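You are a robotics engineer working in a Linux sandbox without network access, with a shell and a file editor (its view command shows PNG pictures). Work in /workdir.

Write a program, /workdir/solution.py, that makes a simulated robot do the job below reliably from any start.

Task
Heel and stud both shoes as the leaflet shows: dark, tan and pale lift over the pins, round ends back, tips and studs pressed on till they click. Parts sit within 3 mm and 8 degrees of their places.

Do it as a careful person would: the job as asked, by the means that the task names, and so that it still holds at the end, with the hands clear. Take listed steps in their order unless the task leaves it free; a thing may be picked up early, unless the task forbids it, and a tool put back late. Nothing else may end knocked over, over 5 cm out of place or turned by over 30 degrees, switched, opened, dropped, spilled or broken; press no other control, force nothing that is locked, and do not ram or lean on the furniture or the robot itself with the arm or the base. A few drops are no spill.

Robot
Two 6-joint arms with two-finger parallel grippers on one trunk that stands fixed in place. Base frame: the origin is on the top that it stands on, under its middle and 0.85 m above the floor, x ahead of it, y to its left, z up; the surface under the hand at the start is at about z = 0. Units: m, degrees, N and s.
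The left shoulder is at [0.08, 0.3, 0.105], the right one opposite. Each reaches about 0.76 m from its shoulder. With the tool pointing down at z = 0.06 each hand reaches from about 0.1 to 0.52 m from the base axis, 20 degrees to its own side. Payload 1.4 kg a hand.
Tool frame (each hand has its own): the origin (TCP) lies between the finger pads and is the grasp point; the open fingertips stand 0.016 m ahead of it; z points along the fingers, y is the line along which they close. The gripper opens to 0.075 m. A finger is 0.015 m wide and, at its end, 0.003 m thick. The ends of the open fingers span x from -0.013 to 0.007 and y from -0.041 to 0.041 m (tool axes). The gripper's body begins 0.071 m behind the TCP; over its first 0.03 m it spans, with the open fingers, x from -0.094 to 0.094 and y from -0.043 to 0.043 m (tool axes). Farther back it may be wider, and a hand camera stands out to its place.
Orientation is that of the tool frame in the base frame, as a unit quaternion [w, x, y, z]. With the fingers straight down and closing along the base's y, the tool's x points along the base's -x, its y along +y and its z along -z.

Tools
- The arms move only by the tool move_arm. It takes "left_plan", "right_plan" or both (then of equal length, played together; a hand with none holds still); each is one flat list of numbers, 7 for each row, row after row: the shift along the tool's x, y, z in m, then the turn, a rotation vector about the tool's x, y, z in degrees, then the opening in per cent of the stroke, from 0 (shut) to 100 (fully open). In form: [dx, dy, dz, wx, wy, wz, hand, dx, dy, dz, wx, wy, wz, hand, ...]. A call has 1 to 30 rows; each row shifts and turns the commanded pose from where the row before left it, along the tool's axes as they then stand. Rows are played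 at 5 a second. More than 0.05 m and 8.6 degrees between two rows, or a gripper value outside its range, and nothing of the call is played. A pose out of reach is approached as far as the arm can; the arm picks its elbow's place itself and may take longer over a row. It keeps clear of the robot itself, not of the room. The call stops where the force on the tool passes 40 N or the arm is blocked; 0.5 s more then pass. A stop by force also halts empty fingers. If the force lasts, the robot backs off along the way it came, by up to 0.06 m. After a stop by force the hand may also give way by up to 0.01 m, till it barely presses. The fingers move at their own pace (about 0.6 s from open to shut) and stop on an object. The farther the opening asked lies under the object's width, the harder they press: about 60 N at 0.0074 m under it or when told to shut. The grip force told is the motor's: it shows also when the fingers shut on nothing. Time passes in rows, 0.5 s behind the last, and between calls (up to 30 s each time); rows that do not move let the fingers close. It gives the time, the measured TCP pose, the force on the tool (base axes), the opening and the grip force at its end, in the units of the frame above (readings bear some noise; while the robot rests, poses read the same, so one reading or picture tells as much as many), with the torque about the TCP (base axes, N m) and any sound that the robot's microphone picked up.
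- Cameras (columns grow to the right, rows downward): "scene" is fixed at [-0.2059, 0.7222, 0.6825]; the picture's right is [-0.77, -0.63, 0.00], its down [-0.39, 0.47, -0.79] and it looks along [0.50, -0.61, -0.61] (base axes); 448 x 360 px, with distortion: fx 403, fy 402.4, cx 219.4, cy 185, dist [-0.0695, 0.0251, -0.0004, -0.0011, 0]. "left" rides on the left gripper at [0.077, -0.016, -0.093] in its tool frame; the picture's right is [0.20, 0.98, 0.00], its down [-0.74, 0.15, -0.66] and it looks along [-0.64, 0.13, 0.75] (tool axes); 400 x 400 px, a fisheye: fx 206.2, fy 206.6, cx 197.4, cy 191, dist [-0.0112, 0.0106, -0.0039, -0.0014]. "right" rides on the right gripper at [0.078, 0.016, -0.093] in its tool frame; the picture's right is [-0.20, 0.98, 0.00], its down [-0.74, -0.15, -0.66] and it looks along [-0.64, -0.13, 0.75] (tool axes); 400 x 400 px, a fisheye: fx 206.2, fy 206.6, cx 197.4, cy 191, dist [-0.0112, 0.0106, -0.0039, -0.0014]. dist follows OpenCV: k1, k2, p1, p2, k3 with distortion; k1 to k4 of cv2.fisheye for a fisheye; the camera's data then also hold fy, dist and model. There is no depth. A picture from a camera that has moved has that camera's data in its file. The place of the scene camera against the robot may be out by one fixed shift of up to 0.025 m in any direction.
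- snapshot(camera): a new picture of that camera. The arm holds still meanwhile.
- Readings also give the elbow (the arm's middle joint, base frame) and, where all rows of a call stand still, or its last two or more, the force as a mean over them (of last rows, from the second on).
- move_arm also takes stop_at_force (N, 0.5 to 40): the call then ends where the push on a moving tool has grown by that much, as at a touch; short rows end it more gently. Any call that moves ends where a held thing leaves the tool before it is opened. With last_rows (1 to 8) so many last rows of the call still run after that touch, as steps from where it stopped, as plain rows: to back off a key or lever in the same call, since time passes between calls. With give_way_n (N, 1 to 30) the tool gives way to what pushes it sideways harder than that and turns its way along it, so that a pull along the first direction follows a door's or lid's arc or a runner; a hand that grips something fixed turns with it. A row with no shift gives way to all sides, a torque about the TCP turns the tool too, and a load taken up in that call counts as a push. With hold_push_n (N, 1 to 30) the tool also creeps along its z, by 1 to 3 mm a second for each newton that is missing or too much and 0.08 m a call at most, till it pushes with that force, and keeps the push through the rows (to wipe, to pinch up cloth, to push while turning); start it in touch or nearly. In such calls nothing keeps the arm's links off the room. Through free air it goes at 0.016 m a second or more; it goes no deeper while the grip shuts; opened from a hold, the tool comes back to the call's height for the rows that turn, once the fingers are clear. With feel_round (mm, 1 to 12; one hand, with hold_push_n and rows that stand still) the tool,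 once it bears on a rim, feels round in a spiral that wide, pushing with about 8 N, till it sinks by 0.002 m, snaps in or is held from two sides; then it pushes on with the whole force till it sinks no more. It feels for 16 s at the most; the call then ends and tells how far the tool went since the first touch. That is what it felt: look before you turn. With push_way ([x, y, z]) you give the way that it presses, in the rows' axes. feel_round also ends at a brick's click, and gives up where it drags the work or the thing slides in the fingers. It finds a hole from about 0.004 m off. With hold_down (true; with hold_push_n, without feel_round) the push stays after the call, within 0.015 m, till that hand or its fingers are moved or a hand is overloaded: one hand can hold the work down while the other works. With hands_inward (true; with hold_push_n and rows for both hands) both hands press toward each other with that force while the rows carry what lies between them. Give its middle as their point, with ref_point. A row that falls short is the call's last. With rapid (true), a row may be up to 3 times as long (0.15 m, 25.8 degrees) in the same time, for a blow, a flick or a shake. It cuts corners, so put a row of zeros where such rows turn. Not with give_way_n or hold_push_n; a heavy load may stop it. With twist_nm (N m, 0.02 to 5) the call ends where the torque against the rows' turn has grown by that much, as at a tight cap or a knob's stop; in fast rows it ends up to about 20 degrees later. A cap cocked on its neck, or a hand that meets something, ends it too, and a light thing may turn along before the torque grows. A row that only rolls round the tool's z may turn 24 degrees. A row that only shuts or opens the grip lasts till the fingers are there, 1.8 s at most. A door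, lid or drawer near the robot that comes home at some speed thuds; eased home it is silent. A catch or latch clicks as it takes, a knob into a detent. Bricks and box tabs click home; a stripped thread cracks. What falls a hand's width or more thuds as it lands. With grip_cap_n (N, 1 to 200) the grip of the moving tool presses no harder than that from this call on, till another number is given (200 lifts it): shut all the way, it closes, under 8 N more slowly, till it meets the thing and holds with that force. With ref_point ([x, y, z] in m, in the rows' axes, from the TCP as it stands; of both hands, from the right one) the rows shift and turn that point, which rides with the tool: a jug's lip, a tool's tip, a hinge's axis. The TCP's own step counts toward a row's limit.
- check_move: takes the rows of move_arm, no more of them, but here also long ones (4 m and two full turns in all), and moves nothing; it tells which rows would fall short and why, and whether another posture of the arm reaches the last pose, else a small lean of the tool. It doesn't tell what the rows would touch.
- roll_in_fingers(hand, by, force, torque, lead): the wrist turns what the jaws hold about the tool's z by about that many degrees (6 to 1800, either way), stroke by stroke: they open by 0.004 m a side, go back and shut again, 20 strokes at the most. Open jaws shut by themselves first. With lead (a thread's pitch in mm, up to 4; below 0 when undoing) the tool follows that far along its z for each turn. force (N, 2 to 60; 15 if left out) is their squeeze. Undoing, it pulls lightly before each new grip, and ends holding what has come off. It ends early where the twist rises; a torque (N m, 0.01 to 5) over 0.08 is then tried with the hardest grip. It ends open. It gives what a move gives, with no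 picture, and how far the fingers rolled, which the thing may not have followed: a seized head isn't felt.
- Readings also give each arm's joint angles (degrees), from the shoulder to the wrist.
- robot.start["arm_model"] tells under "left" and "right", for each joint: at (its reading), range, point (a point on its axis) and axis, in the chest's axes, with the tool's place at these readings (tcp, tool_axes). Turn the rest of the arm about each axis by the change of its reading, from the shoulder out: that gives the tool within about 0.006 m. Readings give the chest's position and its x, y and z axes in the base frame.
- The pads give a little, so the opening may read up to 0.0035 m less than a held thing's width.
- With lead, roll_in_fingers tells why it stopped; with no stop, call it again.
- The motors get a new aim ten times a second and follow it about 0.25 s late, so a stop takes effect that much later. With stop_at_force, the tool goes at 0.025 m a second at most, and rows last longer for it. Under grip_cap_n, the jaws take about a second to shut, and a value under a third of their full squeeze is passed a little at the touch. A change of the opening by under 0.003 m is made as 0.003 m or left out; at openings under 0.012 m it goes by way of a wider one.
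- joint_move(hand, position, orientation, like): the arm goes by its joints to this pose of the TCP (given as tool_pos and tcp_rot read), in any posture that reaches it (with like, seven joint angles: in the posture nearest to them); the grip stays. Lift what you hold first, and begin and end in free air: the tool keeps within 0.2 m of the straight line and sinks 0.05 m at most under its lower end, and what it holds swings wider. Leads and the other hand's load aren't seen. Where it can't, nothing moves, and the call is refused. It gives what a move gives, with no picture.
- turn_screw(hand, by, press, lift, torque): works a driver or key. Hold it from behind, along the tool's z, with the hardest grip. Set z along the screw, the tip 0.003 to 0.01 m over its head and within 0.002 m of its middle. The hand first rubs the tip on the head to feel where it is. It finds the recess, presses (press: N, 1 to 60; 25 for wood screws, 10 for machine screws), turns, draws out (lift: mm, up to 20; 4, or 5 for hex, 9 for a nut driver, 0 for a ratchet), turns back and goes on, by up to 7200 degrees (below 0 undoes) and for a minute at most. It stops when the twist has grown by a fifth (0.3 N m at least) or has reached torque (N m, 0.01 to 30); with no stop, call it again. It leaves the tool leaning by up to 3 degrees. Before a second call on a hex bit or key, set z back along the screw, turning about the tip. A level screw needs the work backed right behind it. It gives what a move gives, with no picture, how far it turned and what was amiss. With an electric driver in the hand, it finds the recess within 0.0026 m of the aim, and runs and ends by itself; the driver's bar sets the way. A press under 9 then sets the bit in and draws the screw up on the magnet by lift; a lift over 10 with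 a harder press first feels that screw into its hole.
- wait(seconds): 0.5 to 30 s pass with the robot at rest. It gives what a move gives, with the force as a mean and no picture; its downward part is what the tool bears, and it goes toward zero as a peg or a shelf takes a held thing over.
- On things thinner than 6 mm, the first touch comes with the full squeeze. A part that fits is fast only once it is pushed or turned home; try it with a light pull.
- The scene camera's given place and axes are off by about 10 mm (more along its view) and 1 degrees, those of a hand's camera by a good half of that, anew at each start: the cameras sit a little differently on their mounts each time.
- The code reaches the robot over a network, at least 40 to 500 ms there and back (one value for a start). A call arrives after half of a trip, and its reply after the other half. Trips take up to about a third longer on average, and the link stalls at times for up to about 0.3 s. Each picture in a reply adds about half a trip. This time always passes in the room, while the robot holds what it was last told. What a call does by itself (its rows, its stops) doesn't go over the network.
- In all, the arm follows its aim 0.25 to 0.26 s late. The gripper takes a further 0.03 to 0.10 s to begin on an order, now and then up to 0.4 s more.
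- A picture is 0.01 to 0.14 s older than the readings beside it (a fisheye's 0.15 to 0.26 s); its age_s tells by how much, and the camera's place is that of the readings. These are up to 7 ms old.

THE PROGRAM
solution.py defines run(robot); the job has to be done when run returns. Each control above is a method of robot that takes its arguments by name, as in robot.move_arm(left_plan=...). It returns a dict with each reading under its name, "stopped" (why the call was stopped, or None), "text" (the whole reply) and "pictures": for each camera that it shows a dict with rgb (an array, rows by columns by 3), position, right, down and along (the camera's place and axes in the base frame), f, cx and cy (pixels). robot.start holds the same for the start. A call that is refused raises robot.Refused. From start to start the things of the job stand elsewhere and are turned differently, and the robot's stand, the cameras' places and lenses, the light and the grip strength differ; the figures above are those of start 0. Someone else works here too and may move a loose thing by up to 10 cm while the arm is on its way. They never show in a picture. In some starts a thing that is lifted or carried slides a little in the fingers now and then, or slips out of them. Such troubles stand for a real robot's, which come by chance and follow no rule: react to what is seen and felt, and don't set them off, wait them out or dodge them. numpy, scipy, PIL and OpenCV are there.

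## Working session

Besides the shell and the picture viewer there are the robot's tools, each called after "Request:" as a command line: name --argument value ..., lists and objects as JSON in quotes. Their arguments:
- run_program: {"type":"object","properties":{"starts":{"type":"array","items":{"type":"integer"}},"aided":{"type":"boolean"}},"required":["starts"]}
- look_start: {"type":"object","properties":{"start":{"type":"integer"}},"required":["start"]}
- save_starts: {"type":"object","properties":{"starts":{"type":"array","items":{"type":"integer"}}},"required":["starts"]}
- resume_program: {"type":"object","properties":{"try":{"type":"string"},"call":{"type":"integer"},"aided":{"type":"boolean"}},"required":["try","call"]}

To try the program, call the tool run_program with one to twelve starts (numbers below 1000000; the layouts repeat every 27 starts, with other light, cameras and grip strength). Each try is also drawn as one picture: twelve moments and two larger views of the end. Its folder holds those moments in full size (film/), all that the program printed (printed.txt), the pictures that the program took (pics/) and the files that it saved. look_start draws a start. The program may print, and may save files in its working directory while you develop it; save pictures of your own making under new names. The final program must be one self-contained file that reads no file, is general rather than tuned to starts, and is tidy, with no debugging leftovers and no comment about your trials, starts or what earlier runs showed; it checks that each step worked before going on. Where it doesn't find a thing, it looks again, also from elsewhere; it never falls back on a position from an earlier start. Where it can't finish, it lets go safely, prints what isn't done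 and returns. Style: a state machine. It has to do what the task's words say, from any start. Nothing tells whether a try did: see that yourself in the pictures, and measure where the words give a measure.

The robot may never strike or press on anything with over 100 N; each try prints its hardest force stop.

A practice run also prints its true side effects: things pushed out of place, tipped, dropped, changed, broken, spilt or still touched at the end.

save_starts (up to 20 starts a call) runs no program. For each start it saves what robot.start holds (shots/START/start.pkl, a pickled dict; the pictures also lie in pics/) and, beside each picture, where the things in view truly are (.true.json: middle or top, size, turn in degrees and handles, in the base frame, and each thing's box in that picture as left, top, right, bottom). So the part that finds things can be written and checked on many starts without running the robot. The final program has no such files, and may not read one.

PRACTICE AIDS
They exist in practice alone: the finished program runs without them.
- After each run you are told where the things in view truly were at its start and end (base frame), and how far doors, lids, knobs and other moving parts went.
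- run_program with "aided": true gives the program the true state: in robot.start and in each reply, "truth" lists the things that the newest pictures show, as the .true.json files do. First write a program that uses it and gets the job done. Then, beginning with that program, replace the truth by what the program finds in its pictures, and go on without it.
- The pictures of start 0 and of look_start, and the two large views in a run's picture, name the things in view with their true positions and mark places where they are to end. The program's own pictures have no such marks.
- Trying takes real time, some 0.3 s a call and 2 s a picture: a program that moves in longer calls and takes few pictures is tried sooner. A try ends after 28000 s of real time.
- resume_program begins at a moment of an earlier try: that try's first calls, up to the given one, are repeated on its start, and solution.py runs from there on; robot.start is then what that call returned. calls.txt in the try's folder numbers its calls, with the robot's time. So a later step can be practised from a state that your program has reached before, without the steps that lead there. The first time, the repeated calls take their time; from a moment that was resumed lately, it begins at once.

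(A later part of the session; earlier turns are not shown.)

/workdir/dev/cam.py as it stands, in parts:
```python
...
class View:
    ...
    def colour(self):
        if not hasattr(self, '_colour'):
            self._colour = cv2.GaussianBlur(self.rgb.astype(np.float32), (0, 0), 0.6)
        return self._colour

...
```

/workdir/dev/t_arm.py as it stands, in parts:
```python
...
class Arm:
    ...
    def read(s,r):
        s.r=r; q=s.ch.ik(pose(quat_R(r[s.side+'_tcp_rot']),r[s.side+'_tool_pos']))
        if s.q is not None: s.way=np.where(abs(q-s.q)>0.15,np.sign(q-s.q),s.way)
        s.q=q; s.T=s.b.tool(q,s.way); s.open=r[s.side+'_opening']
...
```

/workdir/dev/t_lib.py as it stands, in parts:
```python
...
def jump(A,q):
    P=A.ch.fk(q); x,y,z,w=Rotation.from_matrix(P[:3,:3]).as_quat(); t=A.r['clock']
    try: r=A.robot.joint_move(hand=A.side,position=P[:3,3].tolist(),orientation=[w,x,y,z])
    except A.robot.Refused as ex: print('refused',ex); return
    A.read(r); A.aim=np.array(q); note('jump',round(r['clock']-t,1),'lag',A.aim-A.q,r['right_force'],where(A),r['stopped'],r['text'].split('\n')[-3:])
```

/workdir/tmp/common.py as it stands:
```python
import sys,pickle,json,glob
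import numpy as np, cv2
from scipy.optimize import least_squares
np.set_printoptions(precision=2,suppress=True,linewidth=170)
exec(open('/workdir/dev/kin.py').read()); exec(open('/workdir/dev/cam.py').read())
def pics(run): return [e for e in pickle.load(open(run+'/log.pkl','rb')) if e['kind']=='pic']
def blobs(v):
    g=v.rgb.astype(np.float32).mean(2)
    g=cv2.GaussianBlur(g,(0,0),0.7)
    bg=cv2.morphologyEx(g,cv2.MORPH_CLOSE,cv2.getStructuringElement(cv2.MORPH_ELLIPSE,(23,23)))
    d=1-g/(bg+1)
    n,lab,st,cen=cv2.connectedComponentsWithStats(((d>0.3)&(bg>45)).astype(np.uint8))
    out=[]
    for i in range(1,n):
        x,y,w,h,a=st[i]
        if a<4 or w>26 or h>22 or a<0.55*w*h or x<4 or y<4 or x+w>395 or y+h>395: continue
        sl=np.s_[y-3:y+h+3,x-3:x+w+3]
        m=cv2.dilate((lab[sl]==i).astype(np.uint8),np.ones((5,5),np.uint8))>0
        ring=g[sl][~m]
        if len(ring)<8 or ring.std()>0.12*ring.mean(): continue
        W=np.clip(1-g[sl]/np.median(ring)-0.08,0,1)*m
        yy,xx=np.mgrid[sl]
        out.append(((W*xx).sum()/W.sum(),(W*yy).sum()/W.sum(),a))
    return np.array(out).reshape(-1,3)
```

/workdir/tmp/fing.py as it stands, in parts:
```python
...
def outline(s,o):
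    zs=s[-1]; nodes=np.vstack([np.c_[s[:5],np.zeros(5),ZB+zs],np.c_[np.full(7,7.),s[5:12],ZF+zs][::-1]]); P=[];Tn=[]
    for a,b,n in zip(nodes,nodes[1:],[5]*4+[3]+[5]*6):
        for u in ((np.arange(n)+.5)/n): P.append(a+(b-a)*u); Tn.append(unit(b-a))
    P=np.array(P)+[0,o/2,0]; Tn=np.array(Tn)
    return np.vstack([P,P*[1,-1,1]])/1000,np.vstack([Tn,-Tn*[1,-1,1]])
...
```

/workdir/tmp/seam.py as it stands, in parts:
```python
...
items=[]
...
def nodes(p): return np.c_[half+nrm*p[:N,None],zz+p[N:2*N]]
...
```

View /workdir/tmp/a.png

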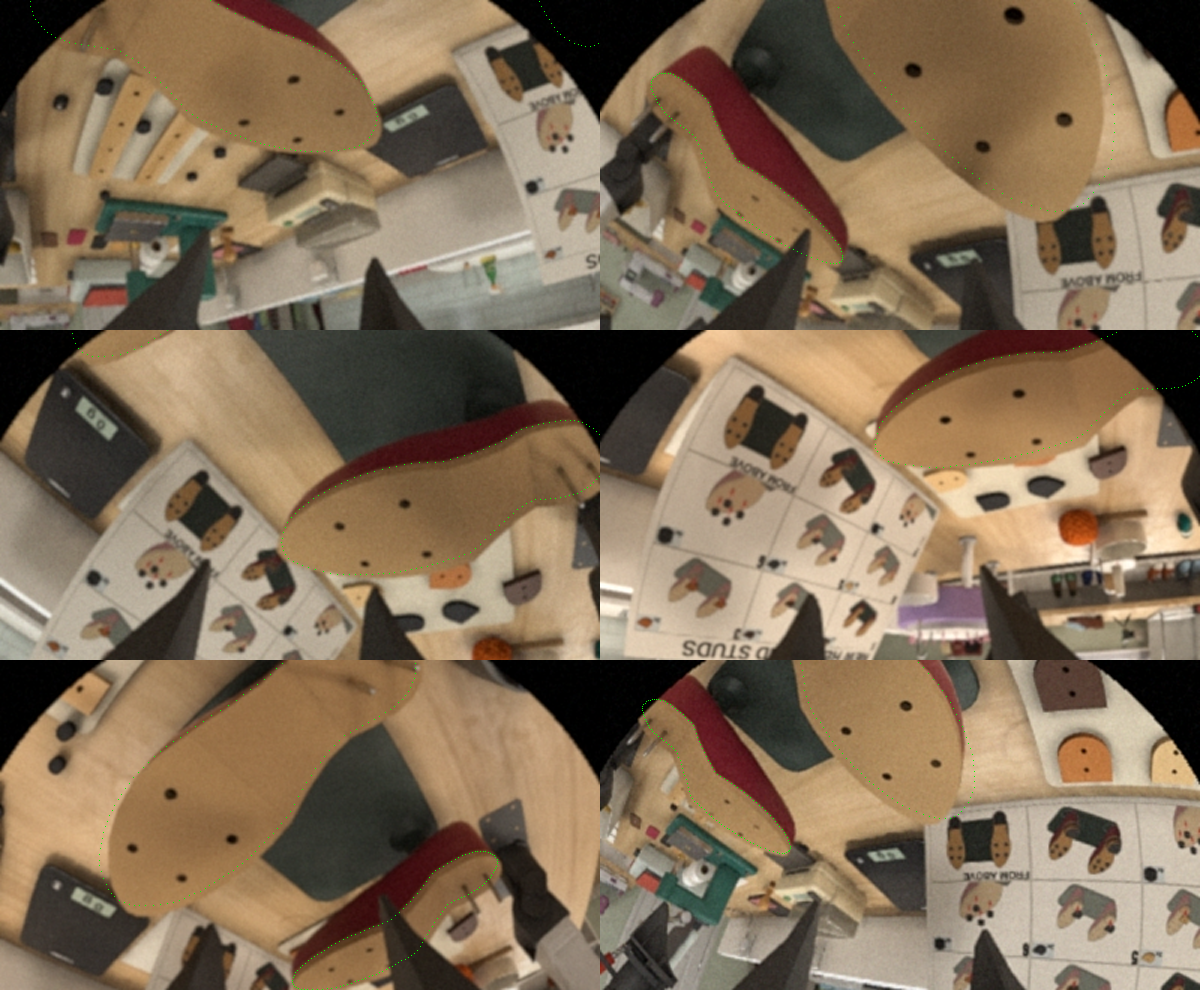

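```bash
cd /workdir
sed -i 's/O=np.array(\[235.3,58,0\])/O=np.array([235.2,58.15,0])/; s/c\*100+sg\*w,135\./c*99.85+sg*w,135.15/; s/\[0,c\*100,0\]/[0,c*99.85,0]/; s/for reach in (9,7,5,4,3,2,2,2)/for reach in (9,7,5,4,3,2,2,2,2,2,2,2,2,2)/; s/\[round(np.median(allr\[grp==k\]),2) for k in range(4)\]/[(int((grp==k).sum()),float(round(np.median(allr[grp==k]),2))) for k in range(4)]/' tmp/seam.py && python3 tmp/seam.py | tail -4
python3 - <<'E'
import json,pickle,numpy as np,collections
np.set_printoptions(precision=2,suppress=True,linewidth=170)
C=collections.defaultdict(list)
for s in range(27):
    d=pickle.load(open(f'/workdir/shots/{s}/start.pkl','rb'))
    for c in ('left','right'):
        im=d['pictures'][c]['rgb'].astype(float)
        C['top'+c].append(np.median(im[10:130,100:300].reshape(-1,3),0)); C['fing'].append(np.median(im[215:235,110:130].reshape(-1,3),0))
        C['noise'].append(np.diff(im[330:380,180:220],axis=1).std((0,1))/1.41)
        for x in json.load(open(f'/workdir/shots/{s}/pics/000_{c}.true.json'))['things']:
            l,t,r,b=x['box']
            if t<0 or b>150 or l<50 or r>350 or 'jack' in x['name']: continue
            w,h=r-l,b-t; C[x['name']].append(np.median(im[int(t+.35*h):int(b-.3*h)+1,int(l+.3*w):int(r-.3*w)+1].reshape(-1,3),0))
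for k,v in C.items():
    v=np.array(v); print(k,len(v),'G',np.percentile(v[:,1],[0,10,50,90,100]),'R/G',np.percentile(v[:,0]/v[:,1],[0,10,50,90,100]),'B/G',np.percentile(v[:,2]/v[:,1],[0,10,50,90,100]))
for e in pickle.load(open('/workdir/runs/010_start0/log.pkl','rb')):
    if e['kind']=='pic' and e['tag']=='clear': print([(x['name'],x['centre']) for x in e['truth'] if 'lift' in x['name'] and x['centre'][2]>.1])
E
```

```text
2 2647 0.0780603209236278 [(1, 0.44), (1390, 0.01), (1115, -0.01), (141, -0.02)] -0.2051602570208965
2 2649 0.07842991932503626 [(1, 0.45), (1391, 0.01), (1116, -0.01), (141, -0.02)] -0.19297478154656839
[[-117.6, 0.0, 98.1], [-116.0, 6.5, 97.8], [-113.1, 12.3, 97.5], [-109.4, 17.4, 97.2], [-104.7, 21.5, 97.3], [-99.6, 25.0, 97.4], [-93.7, 27.1, 97.6], [-87.4, 28.6, 97.5], [-80.0, 28.9, 97.6], [-72.0, 29.0, 97.6], [-64.0, 28.2, 97.6], [-56.1, 27.5, 97.4], [-48.1, 27.3, 101.2], [-40.1, 27.0, 106.2], [-32.0, 28.2, 110.8], [-24.0, 29.4, 115.6], [-16.0, 31.4, 120.2], [-8.1, 33.8, 125.2], [-0.0, 35.7, 127.7], [8.0, 37.7, 127.3], [15.9, 39.2, 127.3], [23.9, 40.3, 127.3], [31.9, 41.4, 127.4], [40.0, 41.4, 127.4], [48.3, 41.5, 127.4], [56.4, 40.9, 127.5], [64.5, 39.7, 127.3], [73.0, 38.5, 127.4], [81.5, 35.9, 127.3], [89.9, 33.3, 127.3], [98.7, 29.6, 127.4], [108.0, 23.3, 126.9], [116.3, 15.0, 126.9], [120.6, 8.5, 127.1], [122.5, 0.0, 127.3]]
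[ 0.02 -0.   -0.01  0.23  0.5  -0.39] [0.08 0.08 0.06 0.44 0.76 0.6 ]Traceback (most recent call last):
  File "<stdin>", line 11, in <module>
KeyError: 'box'
```

```bash
cd /workdir && python3 - <<'E'
import json,pickle,numpy as np,collections
np.set_printoptions(precision=2,suppress=True,linewidth=170)
C=collections.defaultdict(list)
for s in range(27):
    d=pickle.load(open(f'/workdir/shots/{s}/start.pkl','rb'))
    for c in ('left','right'):
        im=d['pictures'][c]['rgb'].astype(float)
        C['top'+c].append(np.median(im[10:130,100:300].reshape(-1,3),0)); C['fing'].append(np.median(im[215:235,110:130].reshape(-1,3),0))
        C['noise'].append(np.diff(im[330:380,180:220],axis=1).std((0,1))/1.41)
        for x in json.load(open(f'/workdir/shots/{s}/pics/000_{c}.true.json'))['things']:
            if 'box' not in x: continue
            l,t,r,b=x['box']
            if t<0 or b>150 or l<50 or r>350 or 'jack' in x['name']: continue
            w,h=r-l,b-t; C[x['name']].append(np.median(im[int(t+.35*h):int(b-.3*h)+1,int(l+.3*w):int(r-.3*w)+1].reshape(-1,3),0))
for k,v in C.items():
    v=np.array(v); print(k,len(v),'G',np.percentile(v[:,1],[0,10,50,90,100]),'R/G',np.percentile(v[:,0]/v[:,1],[0,10,50,90,100]),'B/G',np.percentile(v[:,2]/v[:,1],[0,10,50,90,100]))
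for e in pickle.load(open('/workdir/runs/010_start0/log.pkl','rb')):
    if e['kind']=='pic' and e['tag']=='clear': print([(x['name'],x['centre']) for x in e['truth'] if 'lift' in x['name'] and x['centre'][2]>.1])
E
```

```text
topleft 27 G [124.  140.8 160.  173.4 229. ] R/G [1.08 1.09 1.14 1.21 1.23] B/G [0.77 0.79 0.81 0.86 0.87]
fing 54 G [ 41.   47.   59.5  69.  134.5] R/G [1.   1.05 1.08 1.11 1.16] B/G [0.85 0.87 0.9  0.93 1.  ]
noise 54 G [0.75 0.99 1.49 2.25 3.52] R/G [0.95 0.98 1.01 1.03 1.04] B/G [0.94 0.97 0.99 1.02 1.04]
dark heel lift 21 G [50. 53. 63. 70. 80.] R/G [1.28 1.34 1.37 1.41 1.48] B/G [0.78 0.8  0.83 0.85 0.87]
tan heel lift 40 G [ 85.   91.7 108.  130.3 156. ] R/G [1.47 1.54 1.59 1.66 1.72] B/G [0.5  0.54 0.56 0.58 0.59]
rubber heel tip 6 G [42.  43.5 47.5 50.5 53. ] R/G [1.02 1.03 1.04 1.07 1.08] B/G [0.94 0.94 0.97 0.99 1.  ]
topright 27 G [133.  136.6 155.  173.4 191. ] R/G [1.13 1.15 1.17 1.19 1.23] B/G [0.7  0.74 0.76 0.77 0.8 ]
sole stud 88 G [34. 38. 45. 55. 69.] R/G [0.98 1.   1.04 1.09 1.18] B/G [0.83 0.92 0.96 1.   1.04]
pale heel lift 3 G [155.  160.8 184.  189.6 191. ] R/G [1.12 1.14 1.21 1.21 1.21] B/G [0.7  0.7  0.71 0.73 0.74]
[('dark heel lift', [0.147, 0.158, 0.11])]
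[('dark heel lift', [0.147, 0.158, 0.11]), ('tan heel lift', [0.148, 0.158, 0.12])]
[('dark heel lift', [0.147, 0.158, 0.11]), ('tan heel lift', [0.148, 0.158, 0.12]), ('pale heel lift', [0.149, 0.158, 0.13])]
```

```bash
mkdir -p /workdir/src && cd /workdir && cat > src/a_geometry.py <<'E'
"""Heel and stud two shoes with a two-armed robot.

The left hand stacks the lifts and tips on the pins, the right hand sets the studs.  Each arm
calibrates itself on the shoes and keeps doing so with every picture.  The job is the state
machine in the class Job.  Lengths are in mm, angles in degrees, forces in N.
"""
import cv2
import numpy as np
from scipy.spatial import cKDTree
from scipy.spatial.transform import Rotation

# ---------------------------------------------------------------------------- geometry

X, Y, UP = np.eye(3)
RAD = np.pi / 180


def length(v):
    return np.linalg.norm(v, axis=-1)


def unit(v):
    return np.asarray(v, float) / (length(v)[..., None] + 1e-12)


def rot(vector):
    return cv2.Rodrigues(np.asarray(vector, float) * RAD)[0]


def rotvec(R):
    return Rotation.from_matrix(R).as_rotvec() / RAD


def pose(R=np.eye(3), p=(0, 0, 0)):
    T = np.eye(4)
    T[:3, :3], T[:3, 3] = R, p
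    return T


def inv(T):
    return pose(T[:3, :3].T, -T[:3, :3].T @ T[:3, 3])


def apply(T, points):
    return np.asarray(points, float) @ T[:3, :3].T + T[:3, 3]


def moved(T, d):
    """T shifted by d[:3] and turned about its own origin by d[3:], both in the outer axes."""
    return pose(rot(d[3:]) @ T[:3, :3], T[:3, 3] + d[:3])


def difference(A, B):
    """The d for which moved(B, d) is A."""
    return np.r_[A[:3, 3] - B[:3, 3], rotvec(A[:3, :3] @ B[:3, :3].T)]


def shifted(T, d):
    return pose(T[:3, :3], T[:3, 3] + d)


def compass(heading):
    a = np.asarray(heading, float) * RAD
    return np.stack([np.cos(a), np.sin(a), 0 * a], -1)


def bearing(v):
    return np.arctan2(v[1], v[0]) / RAD


def angle(a, b):
    return np.arccos(np.clip(unit(a) @ unit(b), -1, 1)) / RAD


def wrapped(degrees):
    return (degrees + 180) % 360 - 180


def nearest_rotation(M):
    u, _, v = np.linalg.svd(M)
    return u @ v


def tool_pose(p, heading, lean, at=(0, 0, 0)):
    """Fingers down and leaning forward toward the heading, camera behind; tool point `at` is on p."""
    R = rot(UP * heading) @ rot(Y * (180 - lean))
    return pose(R, np.asarray(p, float) - R @ np.asarray(at, float))


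def box_distance(points, low, high):
    excess = np.maximum(np.asarray(low, float) - points, points - np.asarray(high, float))
    return length(np.maximum(excess, 0)) + np.minimum(excess.max(-1), 0)


def column_distance(points, centre, radius, top):
    excess = np.stack([length(points[..., :2] - np.asarray(centre)[:2]) - radius, points[..., 2] - top], -1)
    return length(np.maximum(excess, 0)) + np.minimum(excess.max(-1), 0)

E
cat > src/b_chain.py <<'E'

# ---------------------------------------------------------------------------- the robot's build

class Chain:
    """Kinematics of one arm."""
    UPPER, FORE, BEND, WRIST, SHOULDER = 264.0, 252.2, 13.76, 74.4, 20.0
    HAND = np.array([44.0, 0, 165.6])
    LOW = np.array([-148, -88, 2, -88, 2, -118.0])
    HIGH = np.array([173, 118, 175, 88, 178, 118.0])
    MASSES = np.array([1.05, 0.45, 0.4, 0.8])
    CARRIES = np.array([[0, 0, 0, 0], [1, 1, 1, 1], [0, 1, 1, 1], [0, 0, 1, 1], [0, 0, 0, 1], [0, 0, 0, 1]])

    def __init__(self, side):
        s = self.sign = 1.0 if side == 'left' else -1.0
        self.base = np.array([60, 300 * s, 105.0])
        axes = [[0.2026 * s, -0.7384, -0.6432], [0.9792, 0.1527 * s, 0.1332 * s], [0, -0.6569, 0.754]]
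        self.camera = pose(nearest_rotation(axes), [77.42, -15.82 * s, -93.8])

    def links(self, q):
        """The tool's pose, and a point on each joint's axis with that axis."""
        s = self.sign
        plane = rot(-s * q[0] * UP)
        shoulder = self.base + self.SHOULDER * plane[:, 0]
        elbow = shoulder + self.UPPER * plane @ rot(q[1] * Y)[:, 2]
        wrist = elbow + self.FORE * plane @ rot((q[1] + q[2] - self.BEND) * Y)[:, 2]
        pitched = plane @ rot((q[1] + q[2] + q[3]) * Y)
        knuckle = wrist + self.WRIST * pitched[:, 2]
        R = pitched @ rot(-s * (q[4] - 90) * X) @ rot(-s * q[5] * UP)
        points = np.array([self.base, shoulder, elbow, wrist, knuckle, knuckle])
        axes = np.array([-s * UP, plane[:, 1], plane[:, 1], plane[:, 1], -s * pitched[:, 0], -s * R[:, 2]])
        return pose(R, knuckle + R @ self.HAND), points, axes

    def fk(self, q):
        return self.links(q)[0]

    def ik(self, T):
        """Joint angles for a tool pose, or None where the arm is too short."""
        s, R = self.sign, T[:3, :3]
        w = T[:3, 3] - R @ self.HAND - self.base
        local = rot(-bearing(w) * UP) @ R
        pitch = np.arctan2(local[0, 2], local[2, 2]) % (2 * np.pi)
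        side = -np.arcsin(np.clip(local[1, 2], -1, 1))
        roll = np.arctan2(local[1, 0], local[1, 1])
        r = np.hypot(w[0], w[1]) - self.SHOULDER - self.WRIST * np.sin(pitch)
        z = w[2] - self.WRIST * np.cos(pitch)
        cosine = (r * r + z * z - self.UPPER ** 2 - self.FORE ** 2) / (2 * self.UPPER * self.FORE)
        if abs(cosine) > 1:
            return None
        bend = np.arccos(cosine)
        lift = np.arctan2(r, z) - np.arctan2(self.FORE * np.sin(bend), self.UPPER + self.FORE * cosine)
        lift, bend, pitch, side, roll = np.array([lift, bend, pitch, side, roll]) / RAD
        bend += self.BEND
        return np.array([-s * bearing(w), lift, bend, pitch - lift - bend, 90 - s * side, -s * roll])

    def margin(self, q):
        return -np.inf if q is None else np.minimum(q - self.LOW, self.HIGH - q).min()

    def torques(self, q, at, force):
        """Joint torques (N m) of a force on the tool point `at`."""
        T, points, axes = self.links(q)
        return np.cross(axes, apply(T, at) - points) @ force / 1000

    def weight(self, q):
        """Joint torques (N m) of the arm's own weight."""
        T, points, axes = self.links(q)
        centres = np.vstack([points[2:5], apply(T, [-44, 0, -110])])
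        rise = np.cross(axes[:, None], centres[None] - points[:, None])[..., 2]
        return -0.00981 * (rise * self.CARRIES) @ self.MASSES


class Hand:
    """The gripper's form in the tool frame."""
    STROKE, TIP = 75.0, 15.7
    CORNERS = np.array([[7, 0, TIP], [-3.3, 0, TIP]])
    EDGE = np.array([[-38.3, 0, -29.3], [-29.6, 0, -17.3], [-21.5, 0, -5.3], [-12.3, 0, 6.7], [-3.3, 0, 15.7],
                     [7, 1.1, 15.7], [7, 3.3, 6.7], [7, 4.9, -3.3], [7, 6.7, -13.3], [7, 10.7, -23.3],
                     [7, 14.8, -33.3], [7, 19, -43.3]])
    ROOT = np.array([[7, 27, -60], [7, 0, -60], [-35, 27, -60], [-35, 13, -32], [-15, 6, -8], [-70, 0, -52],
                     [-70, 27, -60]])
    BODY = np.array([[x, y, z] for x in (8, -46, -98) for y in (-43, 0, 43) for z in (-62, -100)], float)

    @classmethod
    def fingers(cls, opening):
        finger = np.vstack([cls.EDGE, cls.ROOT]) + Y * opening / 2
        return np.array([finger, finger * [1, -1, 1]])

    @classmethod
    def balls(cls, opening, sign):
        """Centres and radii of balls that outline the hand with its camera."""
        centres = np.vstack([*cls.fingers(opening), cls.BODY, [[45, -8 * sign, -105], [85, -18 * sign, -103]]])
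        return centres, np.r_[np.zeros(len(centres) - 2), 12, 19]

    @classmethod
    def pinch(cls, lean, depth):
        """The tool point that takes a part's middle when the lower finger corner is `depth` under it."""
        x = np.interp(lean, [-30, 0, 20, 35, 45], [-2, 1, 1.5, 4.4, 5])
        corner = ((cls.CORNERS[:, 0] - x) * np.sin(lean * RAD)).max()
        return np.array([x, 0, cls.TIP - (depth - corner) / np.cos(lean * RAD)])

E
cat > src/c_view.py <<'E'

# ---------------------------------------------------------------------------- pictures

def redness(colour):
    return (colour[..., 0] - colour[..., 1]) / (colour[..., 0] + colour[..., 1] + 10)


class View:
    """One picture of a hand camera.  `read` is the camera's pose as told, `pose` as estimated."""
    LAST_ROW = 250

    def __init__(self, picture):
        self.focal = np.array([picture['f'], picture['fy']])
        self.centre = np.array([picture['cx'], picture['cy']])
        self.lens = np.asarray(picture['dist'], float)
        axes = np.array([picture['right'], picture['down'], picture['along']]).T
        self.read = self.pose = pose(nearest_rotation(axes), np.asarray(picture['position']) * 1000)
        self.colour = cv2.GaussianBlur(np.asarray(picture['rgb'], np.float32), (0, 0), 0.6)
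        self.grey = self.colour.mean(2)
        rows, columns = np.indices(self.grey.shape)
        self.open = ((np.hypot(columns - self.centre[0], rows - self.centre[1]) < self.focal[0] * 1.03)
                     & (rows > 3) & (rows < self.LAST_ROW) & (columns > 3) & (columns < columns.max() - 3))
        self.light = np.percentile(self.grey[self.open], 75)
        self.free = self.open.copy()

    def bend(self, a):
        s, k = a * a, self.lens
        return a * (1 + s * (k[0] + s * (k[1] + s * (k[2] + s * k[3]))))

    def project(self, points):
        """Pixels of points given in the camera's frame."""
        r = np.hypot(points[..., 0], points[..., 1]) + 1e-9
        a = np.arctan2(r, points[..., 2])
        bent = self.bend(np.minimum(a, 1.45)) + np.maximum(a - 1.45, 0)
        return points[..., :2] * (bent / r)[..., None] * self.focal + self.centre

    def pixels(self, points):
        return self.project(apply(inv(self.pose), points))

    def rays(self, px):
        """Directions in the camera's frame."""
        m = (px - self.centre) / self.focal
        a = bent = length(m) + 1e-9
        for _ in range(5):
            a = a + bent - self.bend(a)
        return np.concatenate([m * (np.sin(a) / bent)[..., None], np.cos(a)[..., None]], -1)

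    def sample(self, px, image=None, how=cv2.INTER_CUBIC):
        image = self.colour if image is None else image
        flat = np.asarray(px, np.float32).reshape(-1, 2)
        if not len(flat):
            return np.zeros(px.shape[:-1] + image.shape[2:], image.dtype)
        grid = np.resize(flat, (len(flat) // 1024 + 1, 1024, 2))
        values = cv2.remap(image, grid, None, how).reshape(grid.size // 2, -1)
        return values[:len(flat)].reshape(px.shape[:-1] + image.shape[2:])

    def within(self, px, mask):
        return self.sample(px, mask.view(np.uint8), cv2.INTER_NEAREST) > 0

    def cover(self, points, margin):
        """Mask of what a convex body with these points (camera frame) hides."""
        mask = np.zeros(self.grey.shape, np.uint8)
        hull = cv2.convexHull(self.project(points).round().astype(np.int32))
        cv2.fillConvexPoly(mask, hull, 1)
        cv2.polylines(mask, [hull], True, 1, 2 * margin + 1)
        return mask > 0

    def edges(self, px, normals, reach, contrast):
        """Offset along its normal of the best edge near each pixel, and that edge's strength."""
        t = np.arange(-reach - 3, reach + 3.1, 0.5)
        along = normals[:, ::-1] * [-1, 1]
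        spread = np.array([-0.8, 0, 0.8])[:, None] * along[:, None, None]
        profile = self.sample(px[:, None, None] + t[:, None, None] * normals[:, None, None] + spread).mean(2)
        step = contrast(profile[:, 3:-7], profile[:, 7:-3], profile[:, :-10], profile[:, 10:]) / self.light
        t, middle = t[6:-6], step[:, 1:-1]
        peak = (middle >= step[:, :-2]) & (middle > step[:, 2:]) & (middle > 0.04)
        score = peak * np.sqrt(np.maximum(middle, 0)) * np.exp(-0.5 * (t / (0.8 * reach)) ** 2)
        i, k = np.arange(len(px)), score.argmax(1)
        a, b, c = step[i, k], step[i, k + 1], step[i, k + 2]
        found = score[i, k] > 0
        return t[k] + found * 0.25 * (a - c) / np.minimum(a - 2 * b + c, -1e-6), found * b

    def spot(self, rim, reach, free):
        """Offset of a dark spot from the place of its expected rim, or None."""
        middle = rim.mean(0)
        half = np.abs(rim - middle).max(0) + 2.5
        at = middle
        for grow in (reach, reach / 2, 0, 0):
            size = np.ceil(half + grow).astype(int)
            grid = np.mgrid[-size[0]:size[0] + 1, -size[1]:size[1] + 1].reshape(2, -1).T
            radius = length(grid / (half + grow))
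            window = grid[radius <= 1] + at
            seen = self.within(window, free)
            if seen.mean() < (0.6 if grow else 0.97):
                return None
            grey = self.sample(window[seen], self.grey)
            ground = np.median(grey[radius[radius <= 1][seen] > 0.7])
            dark = np.maximum(1 - grey / ground, 0)
            if dark.max() < 0.17:
                return None
            weight = np.maximum(dark - 0.35 * dark.max(), 0)
            at = weight @ window[seen] / weight.sum()
        if length(at - middle) > reach + 1 or weight[radius[radius <= 1][seen] > 0.8].sum() > 0.12 * weight.sum():
            return None
        return at - middle

E
cat > src/d_shapes.py <<'E'

# ---------------------------------------------------------------------------- shapes
# A shape gives the edge points (with their tangents and a direction toward their outer side) and the
# rims of the holes that an eye at a given place sees, and says how its edges stand out in a picture.

CIRCLE = compass(np.arange(0, 360, 30))


def along_line(nodes, spacing):
    """Evenly spread points of a polyline, with their tangents."""
    run = np.r_[0, np.cumsum(length(np.diff(nodes, axis=0)))]
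    count = int(run[-1] / spacing)
    places = (np.arange(count) + 0.5) * run[-1] / count
    before, points, after = (np.stack([np.interp(places + d, run, c) for c in nodes.T], -1) for d in (-0.5, 0, 0.5))
    return points, unit(after - before)


def brighter_outside(inner, outer, far_inner, far_outer):
    return (outer - inner).mean(-1)


class Fingers:
    HOLE_NOISE = 0
    contrast = staticmethod(brighter_outside)

    def __init__(self, opening):
        points, tangents = along_line(Hand.EDGE + Y * opening / 2, 2.5)
        self.back = np.tile(points[:, 0] < -3, 2)
        self.points, self.tangents = (np.vstack([a, a * [1, -1, 1]]) for a in (points, tangents))
        self.outward = np.vstack([points - [-5, opening / 2 + 3, -15], (points - [-5, opening / 2 + 3, -15]) * [1, -1, 1]])

    def edges(self, eye):
        seen = ~self.back | ((self.points[:, 1] - eye[1]) * np.sign(self.points[:, 1]) > 8)
        return self.points[seen], self.tangents[seen], self.outward[seen]

    def holes(self, eye):
        return []


class Prism:
    """A part with upright sides.  Its origin is at half height, between its holes if it has any."""
    HOLE_NOISE = 0.6

    def __init__(self, name, outline, height, spacing, bores=()):
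        self.name, self.height = name, height
        self.rim, self.tangents = along_line(np.vstack([outline, outline[:1]]), spacing)
        self.normals = np.cross(self.tangents, UP)
        self.low, self.high = outline.min(0), outline.max(0)
        self.middle = (self.low + self.high) / 2
        self.radius = length(outline - self.middle).max()
        self.corners = np.vstack([outline + UP * height / 2, outline - UP * height / 2])
        self.bores = [np.array([x, 0, height / 2]) + 2.75 * CIRCLE for x in bores]

    def edges(self, eye):
        facing = ((eye - self.rim) * self.normals).sum(1) > 0
        points, tangents = [], []
        for side in (1, -1):
            seen = facing != (side * eye[2] > self.height / 2)
            points.append(self.rim[seen] + side * UP * self.height / 2)
            tangents.append(self.tangents[seen])
        if abs(unit(eye)[2]) < 0.85:
            for ends in (np.argmin, np.argmax):
                sideways = (self.corners @ unit(np.cross(UP, eye))) / length(self.corners - eye)
                points.append(self.corners[ends(sideways)] * [1, 1, 0] + np.outer([-0.2, 0.2], UP * self.height))
                tangents.append([UP, UP])
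        points = np.vstack(points)
        return points, np.vstack(tangents), points - self.middle

    def holes(self, eye):
        return self.bores if unit(eye)[2] > 0.3 else []

    def contrast(self, inner, outer, far_inner, far_outer):
        if self.name in ('tan', 'pale'):
            step = outer - inner
            return np.abs(step.mean(-1)) + 1.5 * length(step - step.mean(-1, keepdims=True))
        return (outer - inner).mean(-1) * np.clip(4 - 5 * far_inner.mean(-1) / (far_outer.mean(-1) + 1), 0, 1)


def heel_shape(name, radius, height, bores=(-11.5, 11.5)):
    """Round at the back, flat toward +x."""
    arc = compass(np.linspace(90, 270, 25)) * radius - 2 * X
    return Prism(name, np.vstack([arc, [[26, -radius, 0], [26, radius, 0]]]), height, 4.0, bores)


HEELS = [heel_shape('dark', 29, 10), heel_shape('tan', 27, 10), heel_shape('pale', 25, 10),
         heel_shape('tip', 23.5, 9, ())]
TIP = HEELS[-1]
STUD = Prism('stud', 9 * compass(np.arange(0, 360, 7.5)), 9, 2.3)
STEM_END = np.array([0, 0, -11.5])


class Jack:
    """The two shoes on their jack, toes toward +x, origin on the table, with what is already fitted."""
    HOLE_NOISE = 0.15
    SPAN, SOLE, SEAT, PINS, PIN_TOP = 99.85, 135.15, 105.0, -86.2, 140.0
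    HOLES = np.array([[x, side * y, 135.15] for x, y in ((67, 18), (25, 21)) for side in (1, -1)])
    SEAM = np.array([
        [-117.6, 0, 97.5], [-116, 6.5, 97.5], [-113.1, 12.3, 97.5], [-109.4, 17.4, 97.3], [-104.7, 21.5, 97.3],
        [-99.6, 25, 97.4], [-93.7, 27.1, 97.5], [-87.4, 28.6, 97.5], [-80, 28.9, 97.5], [-72, 29, 97.5],
        [-64, 28.2, 97.5], [-55, 27.4, 97.4], [-48.1, 27.3, 101.2], [-40.1, 27, 106.2], [-24, 29.4, 115.6],
        [-16, 31.4, 120.2], [-4.4, 34.7, 127.4], [8, 37.7, 127.4], [15.9, 39.2, 127.3], [31.9, 41.4, 127.4],
        [48.3, 41.5, 127.4], [56.4, 40.9, 127.4], [73, 38.5, 127.4], [89.9, 33.3, 127.3], [98.7, 29.6, 127.4],
        [108, 23.3, 127.0], [116.3, 15, 127.0], [120.6, 8.5, 127.1], [122.5, 0, 127.3]])

    def __init__(self):
        points, tangents = along_line(self.SEAM, 5.0)
        halves = [(points * [1, side, 1] + Y * shoe * self.SPAN, tangents * [side, 1, side])
                  for shoe in (1, -1) for side in (1, -1)]
        self.points, self.tangents = (np.vstack(a) for a in zip(*halves))
        self.normals = unit(np.cross(UP, self.tangents))
        self.fitted = []

    def places(self):
        """Shape and pose of each part, in the leaflet's order."""
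        order = []
        for level, shape in enumerate(HEELS):
            z = self.SEAT + 10 * level + 5
            order += [(shape, pose(p=[self.PINS, shoe * self.SPAN, z])) for shoe in (1, -1)]
        for shoe in (1, -1):
            order += [(STUD, pose(p=hole + Y * shoe * self.SPAN + 5 * UP)) for hole in self.HOLES]
        return order

    def distance(self, points, fitted=True):
        """Rough distance of points from the jack, negative inside it."""
        x, z = points[..., 0], points[..., 2]
        y = np.abs(np.abs(points[..., 1]) - self.SPAN)
        along, width, height = self.SEAM.T
        beside = np.hypot(x - np.clip(x, -88, 85), y) - np.interp(np.clip(x, -88, 85), along, width) - 1
        excess = np.stack([beside, z - np.interp(x, along, height) - 8, 45 - z], -1)
        distance = length(np.maximum(excess, 0)) + np.minimum(excess.max(-1), 0)
        folded = np.stack([x, y, z], -1)
        solids = [box_distance(points, [-100, -135, -20], [45, 135, 12]), column_distance(folded, [-70, 0], 16, 60),
                  box_distance(folded, [self.PINS - 14, -2.5, 90], [self.PINS + 14, 2.5, self.PIN_TOP])]
        for shape, T in self.fitted if fitted else ():
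            solids.append(column_distance(points, T[:3, 3], shape.high[1], T[2, 3] + shape.height / 2))
        return np.minimum(distance, np.min(solids, 0))

    def hides(self, points, eye, skip):
        """Whether the jack stands between the eye and each point, farther than `skip` from the point."""
        ways = eye - points
        steps = np.linspace(0, 1, 14)[:, None, None] * (length(ways)[:, None] - skip) + skip
        return (self.distance(points + unit(ways) * steps, False) < 0).any(0)

    def edges(self, eye):
        seen = (unit(eye - self.points) * self.normals).sum(1) > 0.22
        seen[seen] = ~self.hides(self.points[seen], eye, 30)
        return self.points[seen], self.tangents[seen], np.tile(UP, (seen.sum(), 1))

    def holes(self, eye):
        centres = [hole + Y * shoe * self.SPAN for shoe in (1, -1) for hole in self.HOLES]
        return [c + 3.1 * CIRCLE for c in centres if unit(eye - c)[2] > 0.1 and length(eye - c) < 330
                and all(length(c - T[:3, 3]) > 10 for _, T in self.fitted)]

    @staticmethod
    def contrast(inner, outer, far_inner, far_outer):
        red = np.clip((redness(far_inner) - 0.24) / 0.08, 0, 1)
        tan = np.clip((0.36 - redness(far_outer)) / 0.08, 0, 1) * (redness(far_outer) > 0.05)
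        return (outer[..., 1] - inner[..., 1]) * red * tan

E
cat > src/e_align.py <<'E'

# ---------------------------------------------------------------------------- fitting a shape to a picture

def marks(view, shape, Z, free):
    """Edge points of a shape at pose Z (camera frame), with their pixels and outward picture normals."""
    points, tangents, outward = shape.edges(inv(Z)[:3, 3])
    points = apply(Z, points)
    px = view.project(points)
    along = unit(view.project(points + 0.1 * tangents @ Z[:3, :3].T) - px)
    normals = along[:, ::-1] * [1, -1]
    normals *= np.sign(((view.project(points + 0.1 * unit(outward) @ Z[:3, :3].T) - px) * normals).sum(1))[:, None]
    seen = view.within(px, free)
    return points[seen], px[seen], normals[seen]


def pixel_motion(view, points, origin):
    """How the pixels of points move with each of the six motions of their body (n, 2, 6)."""
    px = view.project(points)
    shift = np.stack([(view.project(points + 0.05 * axis) - px) / 0.05 for axis in np.eye(3)], -1)
    return np.concatenate([shift, np.cross((points - origin)[:, None], shift) * RAD], -1)


def edge_score(view, shape, px, normals, width):
    """Mean strength of the edges at these pixels, for any number of leading axes."""
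    inner, outer = (view.sample(px + side * width * normals, how=cv2.INTER_LINEAR) for side in (-1, 1))
    return np.clip(shape.contrast(inner, outer, inner, outer) / view.light, 0, 0.25).mean(-1)


class Sighting:
    """A shape fitted to a picture, from a guess Z of its pose in the camera's frame with a covariance.

    Z is then the fitted pose, `information` and `pull` are what the picture alone says about it,
    and `share` is the part of the expected marks that were found.
    """
    EDGE_NOISE = 0.45
    NUISANCE = np.array([0.3, 0.15, 0.15])

    def __init__(self, view, shape, Z, covariance, free=None):
        self.view, self.shape, self.Z = view, shape, Z
        self.free = view.free if free is None else free
        self.share = self.count = self.holes = self.surprise = 0
        points, px, normals = marks(view, shape, Z, self.free)
        if len(points) < 6:
            return
        d, reach = self.shift(points, px, normals, covariance)
        prior = np.zeros((9, 9))
        prior[:6, :6], prior[6:, 6:] = np.linalg.inv(covariance), np.diag(self.NUISANCE ** -2.0)
        state = np.r_[d, 0, 0, 0]
        for reach in [*np.geomspace(reach, 2, 2 + int(reach / 2)), 2]:
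            self.Z = moved(Z, state[:6])
            J, offsets, noise, expected = self.match(np.round(2 * reach) / 2)
            if len(J) < 5:
                return
            step = np.r_[np.zeros(6), state[6:]]
            for _ in range(3):
                weights = 1 / noise ** 2 / (1 + ((offsets - J @ step) / (noise + 0.3 * (reach - 2)) / 1.5) ** 2)
                H, g = J.T @ (J * weights[:, None]), J.T @ (weights * offsets)
                step = np.linalg.solve(H + prior, g - prior[:, :6] @ state[:6])
            state = np.r_[state[:6] + step[:6], step[6:]]
        blend = H[:6, 6:] @ np.linalg.inv(H[6:, 6:] + prior[6:, 6:])
        self.information = H[:6, :6] - blend @ H[6:, :6]
        self.pull = g[:6] - blend @ g[6:] - self.information @ step[:6]
        self.Z = moved(Z, state[:6])
        self.covariance = np.linalg.inv(self.information + prior[:6, :6])
        self.surprise = np.sqrt(state[:6] @ prior[:6, :6] @ state[:6])
        close = np.abs(offsets - J @ step) < 1.7 * noise
        self.count, self.share = close.sum(), close.sum() / expected
        self.holes = close[len(J) - 2 * self.holes:].reshape(-1, 2).all(1).sum()

    def shift(self, points, px, normals, covariance):
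        """First motion, from the picture shift that suits the edges best, and the reach left to search."""
        motion = pixel_motion(self.view, points, self.Z[:3, 3])
        common = motion.mean(0)
        spread = common @ covariance @ common.T + np.eye(2)
        span = min(3 * np.sqrt(np.linalg.eigvalsh(spread)[-1]), 60)
        pace = max(1.0, span / 12)
        ticks = np.arange(-int(span / pace), int(span / pace) + 1) * pace
        shifts = np.stack(np.meshgrid(ticks, ticks), -1).reshape(-1, 2)
        few = slice(None, None, len(px) // 60 + 1)
        score = edge_score(self.view, self.shape, px[few] + shifts[:, None], normals[few], max(1.5, pace))
        score *= 1 - 0.02 * ((shifts @ np.linalg.inv(spread)) * shifts).sum(1)
        gain = covariance @ common.T @ np.linalg.inv(spread)
        across = np.einsum('ni,nij->nj', normals, motion)
        left = ((across @ (covariance - gain @ common @ covariance)) * across).sum(1)
        return gain @ shifts[score.argmax()], np.clip(2 * np.sqrt(left.mean()) + pace, 3, 10)

    def match(self, reach):
        """Rows of the linear fit for the marks found within reach, and how many were expected."""
        view, Z = self.view, self.Z
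        points, px, normals = marks(view, self.shape, Z, self.free)
        offsets, strength = view.edges(px, normals, reach, self.shape.contrast)
        found, expected = strength > 0, len(points)
        crowding = np.clip(2.5 / np.median(length(np.diff(px, axis=0))), 1, 4) if len(px) > 1 else 1
        noise = self.EDGE_NOISE * np.sqrt(crowding * (1 + (0.08 / strength[found]) ** 2))
        points, normals, offsets, swell = points[found], normals[found], offsets[found], np.ones(found.sum())
        self.holes = 0
        for rim in self.shape.holes(inv(Z)[:3, 3]):
            rim = apply(Z, rim)
            offset = view.spot(view.project(rim), reach, self.free)
            if offset is not None:
                blur = 0.2 + self.shape.HOLE_NOISE * view.focal[0] / length(rim[0])
                points, normals = np.vstack([points, rim.mean(0), rim.mean(0)]), np.vstack([normals, np.eye(2)])
                offsets, noise, swell = np.r_[offsets, offset], np.r_[noise, blur, blur], np.r_[swell, 0, 0]
                expected, self.holes = expected + 2, self.holes + 1
        J = np.einsum('ni,nij->nj', normals, pixel_motion(view, points, Z[:3, 3]))
        return np.c_[J, swell, normals], offsets, noise, expected

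E
cat > src/f_belief.py <<'E'

# ---------------------------------------------------------------------------- calibration

class Belief:
    """Kalman filter for one arm: how it differs from its readings, and where the jack and one part are."""
    OFFSET, SAG, SLACK, PLAY, DRIFT, STAND, MOUNT, JACK, PART = (slice(6 * i, 6 * i + 6) for i in range(9))
    MEAN = np.r_[np.zeros(6), 0, 0.04, 0.18, 0.15, 0.09, 0, 0, 0, 0, 0.16, 0.3, 0,
                 -0.165, -0.025, 0, -0.02, -0.07, -0.055, np.zeros(10), -0.8, np.zeros(19)]
    WANDER = np.array([0.07, 0.07, 0.07, 0.15, 0.15, 0.12])
    SPREAD = np.r_[0.6, 0.7, 0.7, 3, 1, 3, 0.001, 0.08, 0.1, 0.2, 0.2, 0.001, 0.001, 0.02, 0.02, 0.15, 0.15, 0.001,
                   0.05, 0.03, 0.03, 0.04, 0.05, 0.05, WANDER, 12, 6, 6, 0.3, 0.6, 0.01, 4, 4, 6, 0.5, 0.5, 0.5,
                   np.ones(12)]

    def __init__(self, chain):
        self.chain = chain
        self.x, self.P = self.MEAN.copy(), np.diag(self.SPREAD ** 2)
        self.anchors = {self.JACK.start: pose(), self.PART.start: pose()}

    def factors(self, q, way):
        """What each joint's offset, sag, slack, play and drift are multiplied by in this posture."""
        weight = self.chain.weight(q)
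        return np.array([np.ones(6), weight, np.tanh(weight / 0.15), way, np.ones(6)])

    def bias(self, q, way):
        return (self.factors(q, way) * self.x[:30].reshape(5, 6)).sum(0)

    def stand(self):
        return moved(pose(), self.x[self.STAND])

    def mount(self):
        return self.chain.camera @ moved(pose(), self.x[self.MOUNT])

    def tool(self, q, way):
        return self.stand() @ self.chain.fk(q + self.bias(q, way))

    def joints(self, T, way=np.zeros(6)):
        """The readings at which the tool truly is at T, or None."""
        true = self.chain.ik(inv(self.stand()) @ T)
        return None if true is None else true - self.bias(true - self.x[self.OFFSET], way)

    def thing(self, slot):
        return moved(self.anchors[slot.start], self.x[slot])

    def place(self, slot, T, spread):
        """Start afresh with the jack or a part at T."""
        self.anchors[slot.start], self.x[slot] = T, 0
        self.P[slot], self.P[:, slot] = 0, 0
        self.loosen(slot, spread)

    def loosen(self, slot, spread):
        self.P[slot, slot] += np.diag(np.square(spread))

    def wander(self, travel):
        """Let the part of the joints' error that the model lacks fade with their travel."""
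        keep = np.exp(-(length(travel) / 40 + np.abs(travel) / 10))
        self.x[self.DRIFT] *= keep
        self.P[self.DRIFT] *= keep[:, None]
        self.P[:, self.DRIFT] *= keep
        self.loosen(self.DRIFT, self.WANDER * np.sqrt(1 - keep ** 2))

    def predict(self, slot, q, way):
        """Pose in the camera's frame of the thing in a slot (None: of the tool), and its Jacobian."""
        stand, mount = self.stand(), self.mount()
        tool, points, axes = self.chain.links(q + self.bias(q, way))
        tool, points, axes = stand @ tool, apply(stand, points), axes @ stand[:3, :3].T
        camera = tool @ mount
        thing = tool if slot is None else self.thing(slot)

        def swing(axes, points):
            return np.vstack([np.cross(axes, thing[:3, 3] - points).T * RAD, axes.T])

        def free_motion(T):
            return np.hstack([np.vstack([T[:3, :3], np.zeros((3, 3))]), swing(T[:3, :3].T, T[:3, 3])])

        H = np.zeros((6, len(self.x)))
        H[:, self.MOUNT] = -free_motion(camera)
        if slot is not None:
            H[:, :30] = -np.tile(swing(axes, points), 5) * self.factors(q, way).ravel()
            H[:, self.STAND] = -free_motion(stand)
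            H[:, slot] = np.eye(6)
        return inv(camera) @ thing, np.kron(np.eye(2), camera[:3, :3].T) @ H

    def expect(self, slot, q, way):
        Z, H = self.predict(slot, q, way)
        return Z, H @ self.P @ H.T + np.diag([0.1, 0.1, 0.1, 0.05, 0.05, 0.05]) ** 2

    def learn(self, slot, q, way, sighting):
        start, information = self.x.copy(), sighting.information
        for _ in range(3):
            Z, H = self.predict(slot, q, way)
            gain = self.P @ H.T @ np.linalg.inv(np.eye(6) + information @ H @ self.P @ H.T)
            gap = difference(Z, sighting.Z) + H @ (start - self.x)
            self.x = start + gain @ (sighting.pull - information @ gap)
        self.P = self.P - gain @ information @ H @ self.P
        self.P = (self.P + self.P.T) / 2
        if slot is not None:
            self.anchors[slot.start], self.x[slot] = self.thing(slot), 0

E
cat > tmp/c.py <<'E'
import sys,pickle,json,glob,time
for f in sorted(glob.glob('/workdir/src/*.py')): exec(compile(open(f).read(),f,'exec'))
np.set_printoptions(precision=2,suppress=True,linewidth=190)
def pics(run): return [e for e in pickle.load(open(run+'/log.pkl','rb')) if e['kind']=='pic']
def draw(v,items,s=2,crop=(0,0,400,250),text=''):
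    x0,y0,x1,y1=crop; im=cv2.resize(np.clip(v.colour[y0:y1,x0:x1,::-1],0,255).astype(np.uint8),None,fx=s,fy=s,interpolation=cv2.INTER_CUBIC)
    for px,c in items:
        for p in px: cv2.circle(im,tuple(((p-[x0,y0]+.5)*s-.5).round().astype(int).tolist()),0 if s<3 else 1,c,-1)
    cv2.putText(im,text,(2,11),0,.4,(0,255,255),1); return im
def sheet(ims,cols,name='tmp/a.png'):
    ims=list(ims)
    while len(ims)%cols: ims.append(ims[0]*0)
    cv2.imwrite('/workdir/'+name,np.vstack([np.hstack(ims[i:i+cols]) for i in range(0,len(ims),cols)]))
E
cat > tmp/t_ekf.py <<'E'
exec(open('/workdir/tmp/c.py').read())
for st in (0,13):
  P=pics(f'runs/006_start{st}')
  for side in ('left','right'):
    ch=Chain(side); b=Belief(ch); jack=Jack(); q0=None; first=True; out=[]
    for e in [e for e in P if e['side']==side and e['tag'] in('start','shoe')][:12]:
        t0=time.time(); v=View(e['pic']); q=ch.ik(v.read@inv(ch.camera)); mv=e['mv']
        def mm(T): T=T.copy(); T[:3,3]*=1000; return T
        way=np.sign(ch.ik(mm(mv['cmd']))-ch.ik(mm(mv['prev']['cmd']))) if mv and mv['prev'] else np.zeros(6)
        if q0 is not None: b.wander(q-q0)
        q0=q
        if e['tag']=='start':
            s=Sighting(v,Fingers(e['open']*1000),*b.expect(None,q,way),v.open); b.learn(None,q,way,s); print(st,side,'mount',b.x[b.MOUNT],s.share,s.count); continue
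        for f in Hand.fingers(e['open']*1000): v.free&=~v.cover(apply(inv(b.mount()),f),3)
        if first: b.place(b.JACK,pose(p=[245,50,0]),[15,15,.1,.05,.05,3]); first=False
        s=Sighting(v,jack,*b.expect(b.JACK,q,way))
        if s.share>.5: b.learn(b.JACK,q,way,s)
        print('  share %.2f n %d holes %d surprise %.1f t %.2f'%(s.share,s.count,s.holes,s.surprise,time.time()-t0),b.x[:6],b.thing(b.JACK)[:3,3],b.x[b.STAND][:3])
E
python3 tmp/t_ekf.py
```

```text
Traceback (most recent call last):
  File "/workdir/tmp/t_ekf.py", line 7, in <module>
    t0=time.time(); v=View(e['pic']); q=ch.ik(v.read@inv(ch.camera)); mv=e['mv']
                                                                         ~^^^^^^
KeyError: 'mv'
```

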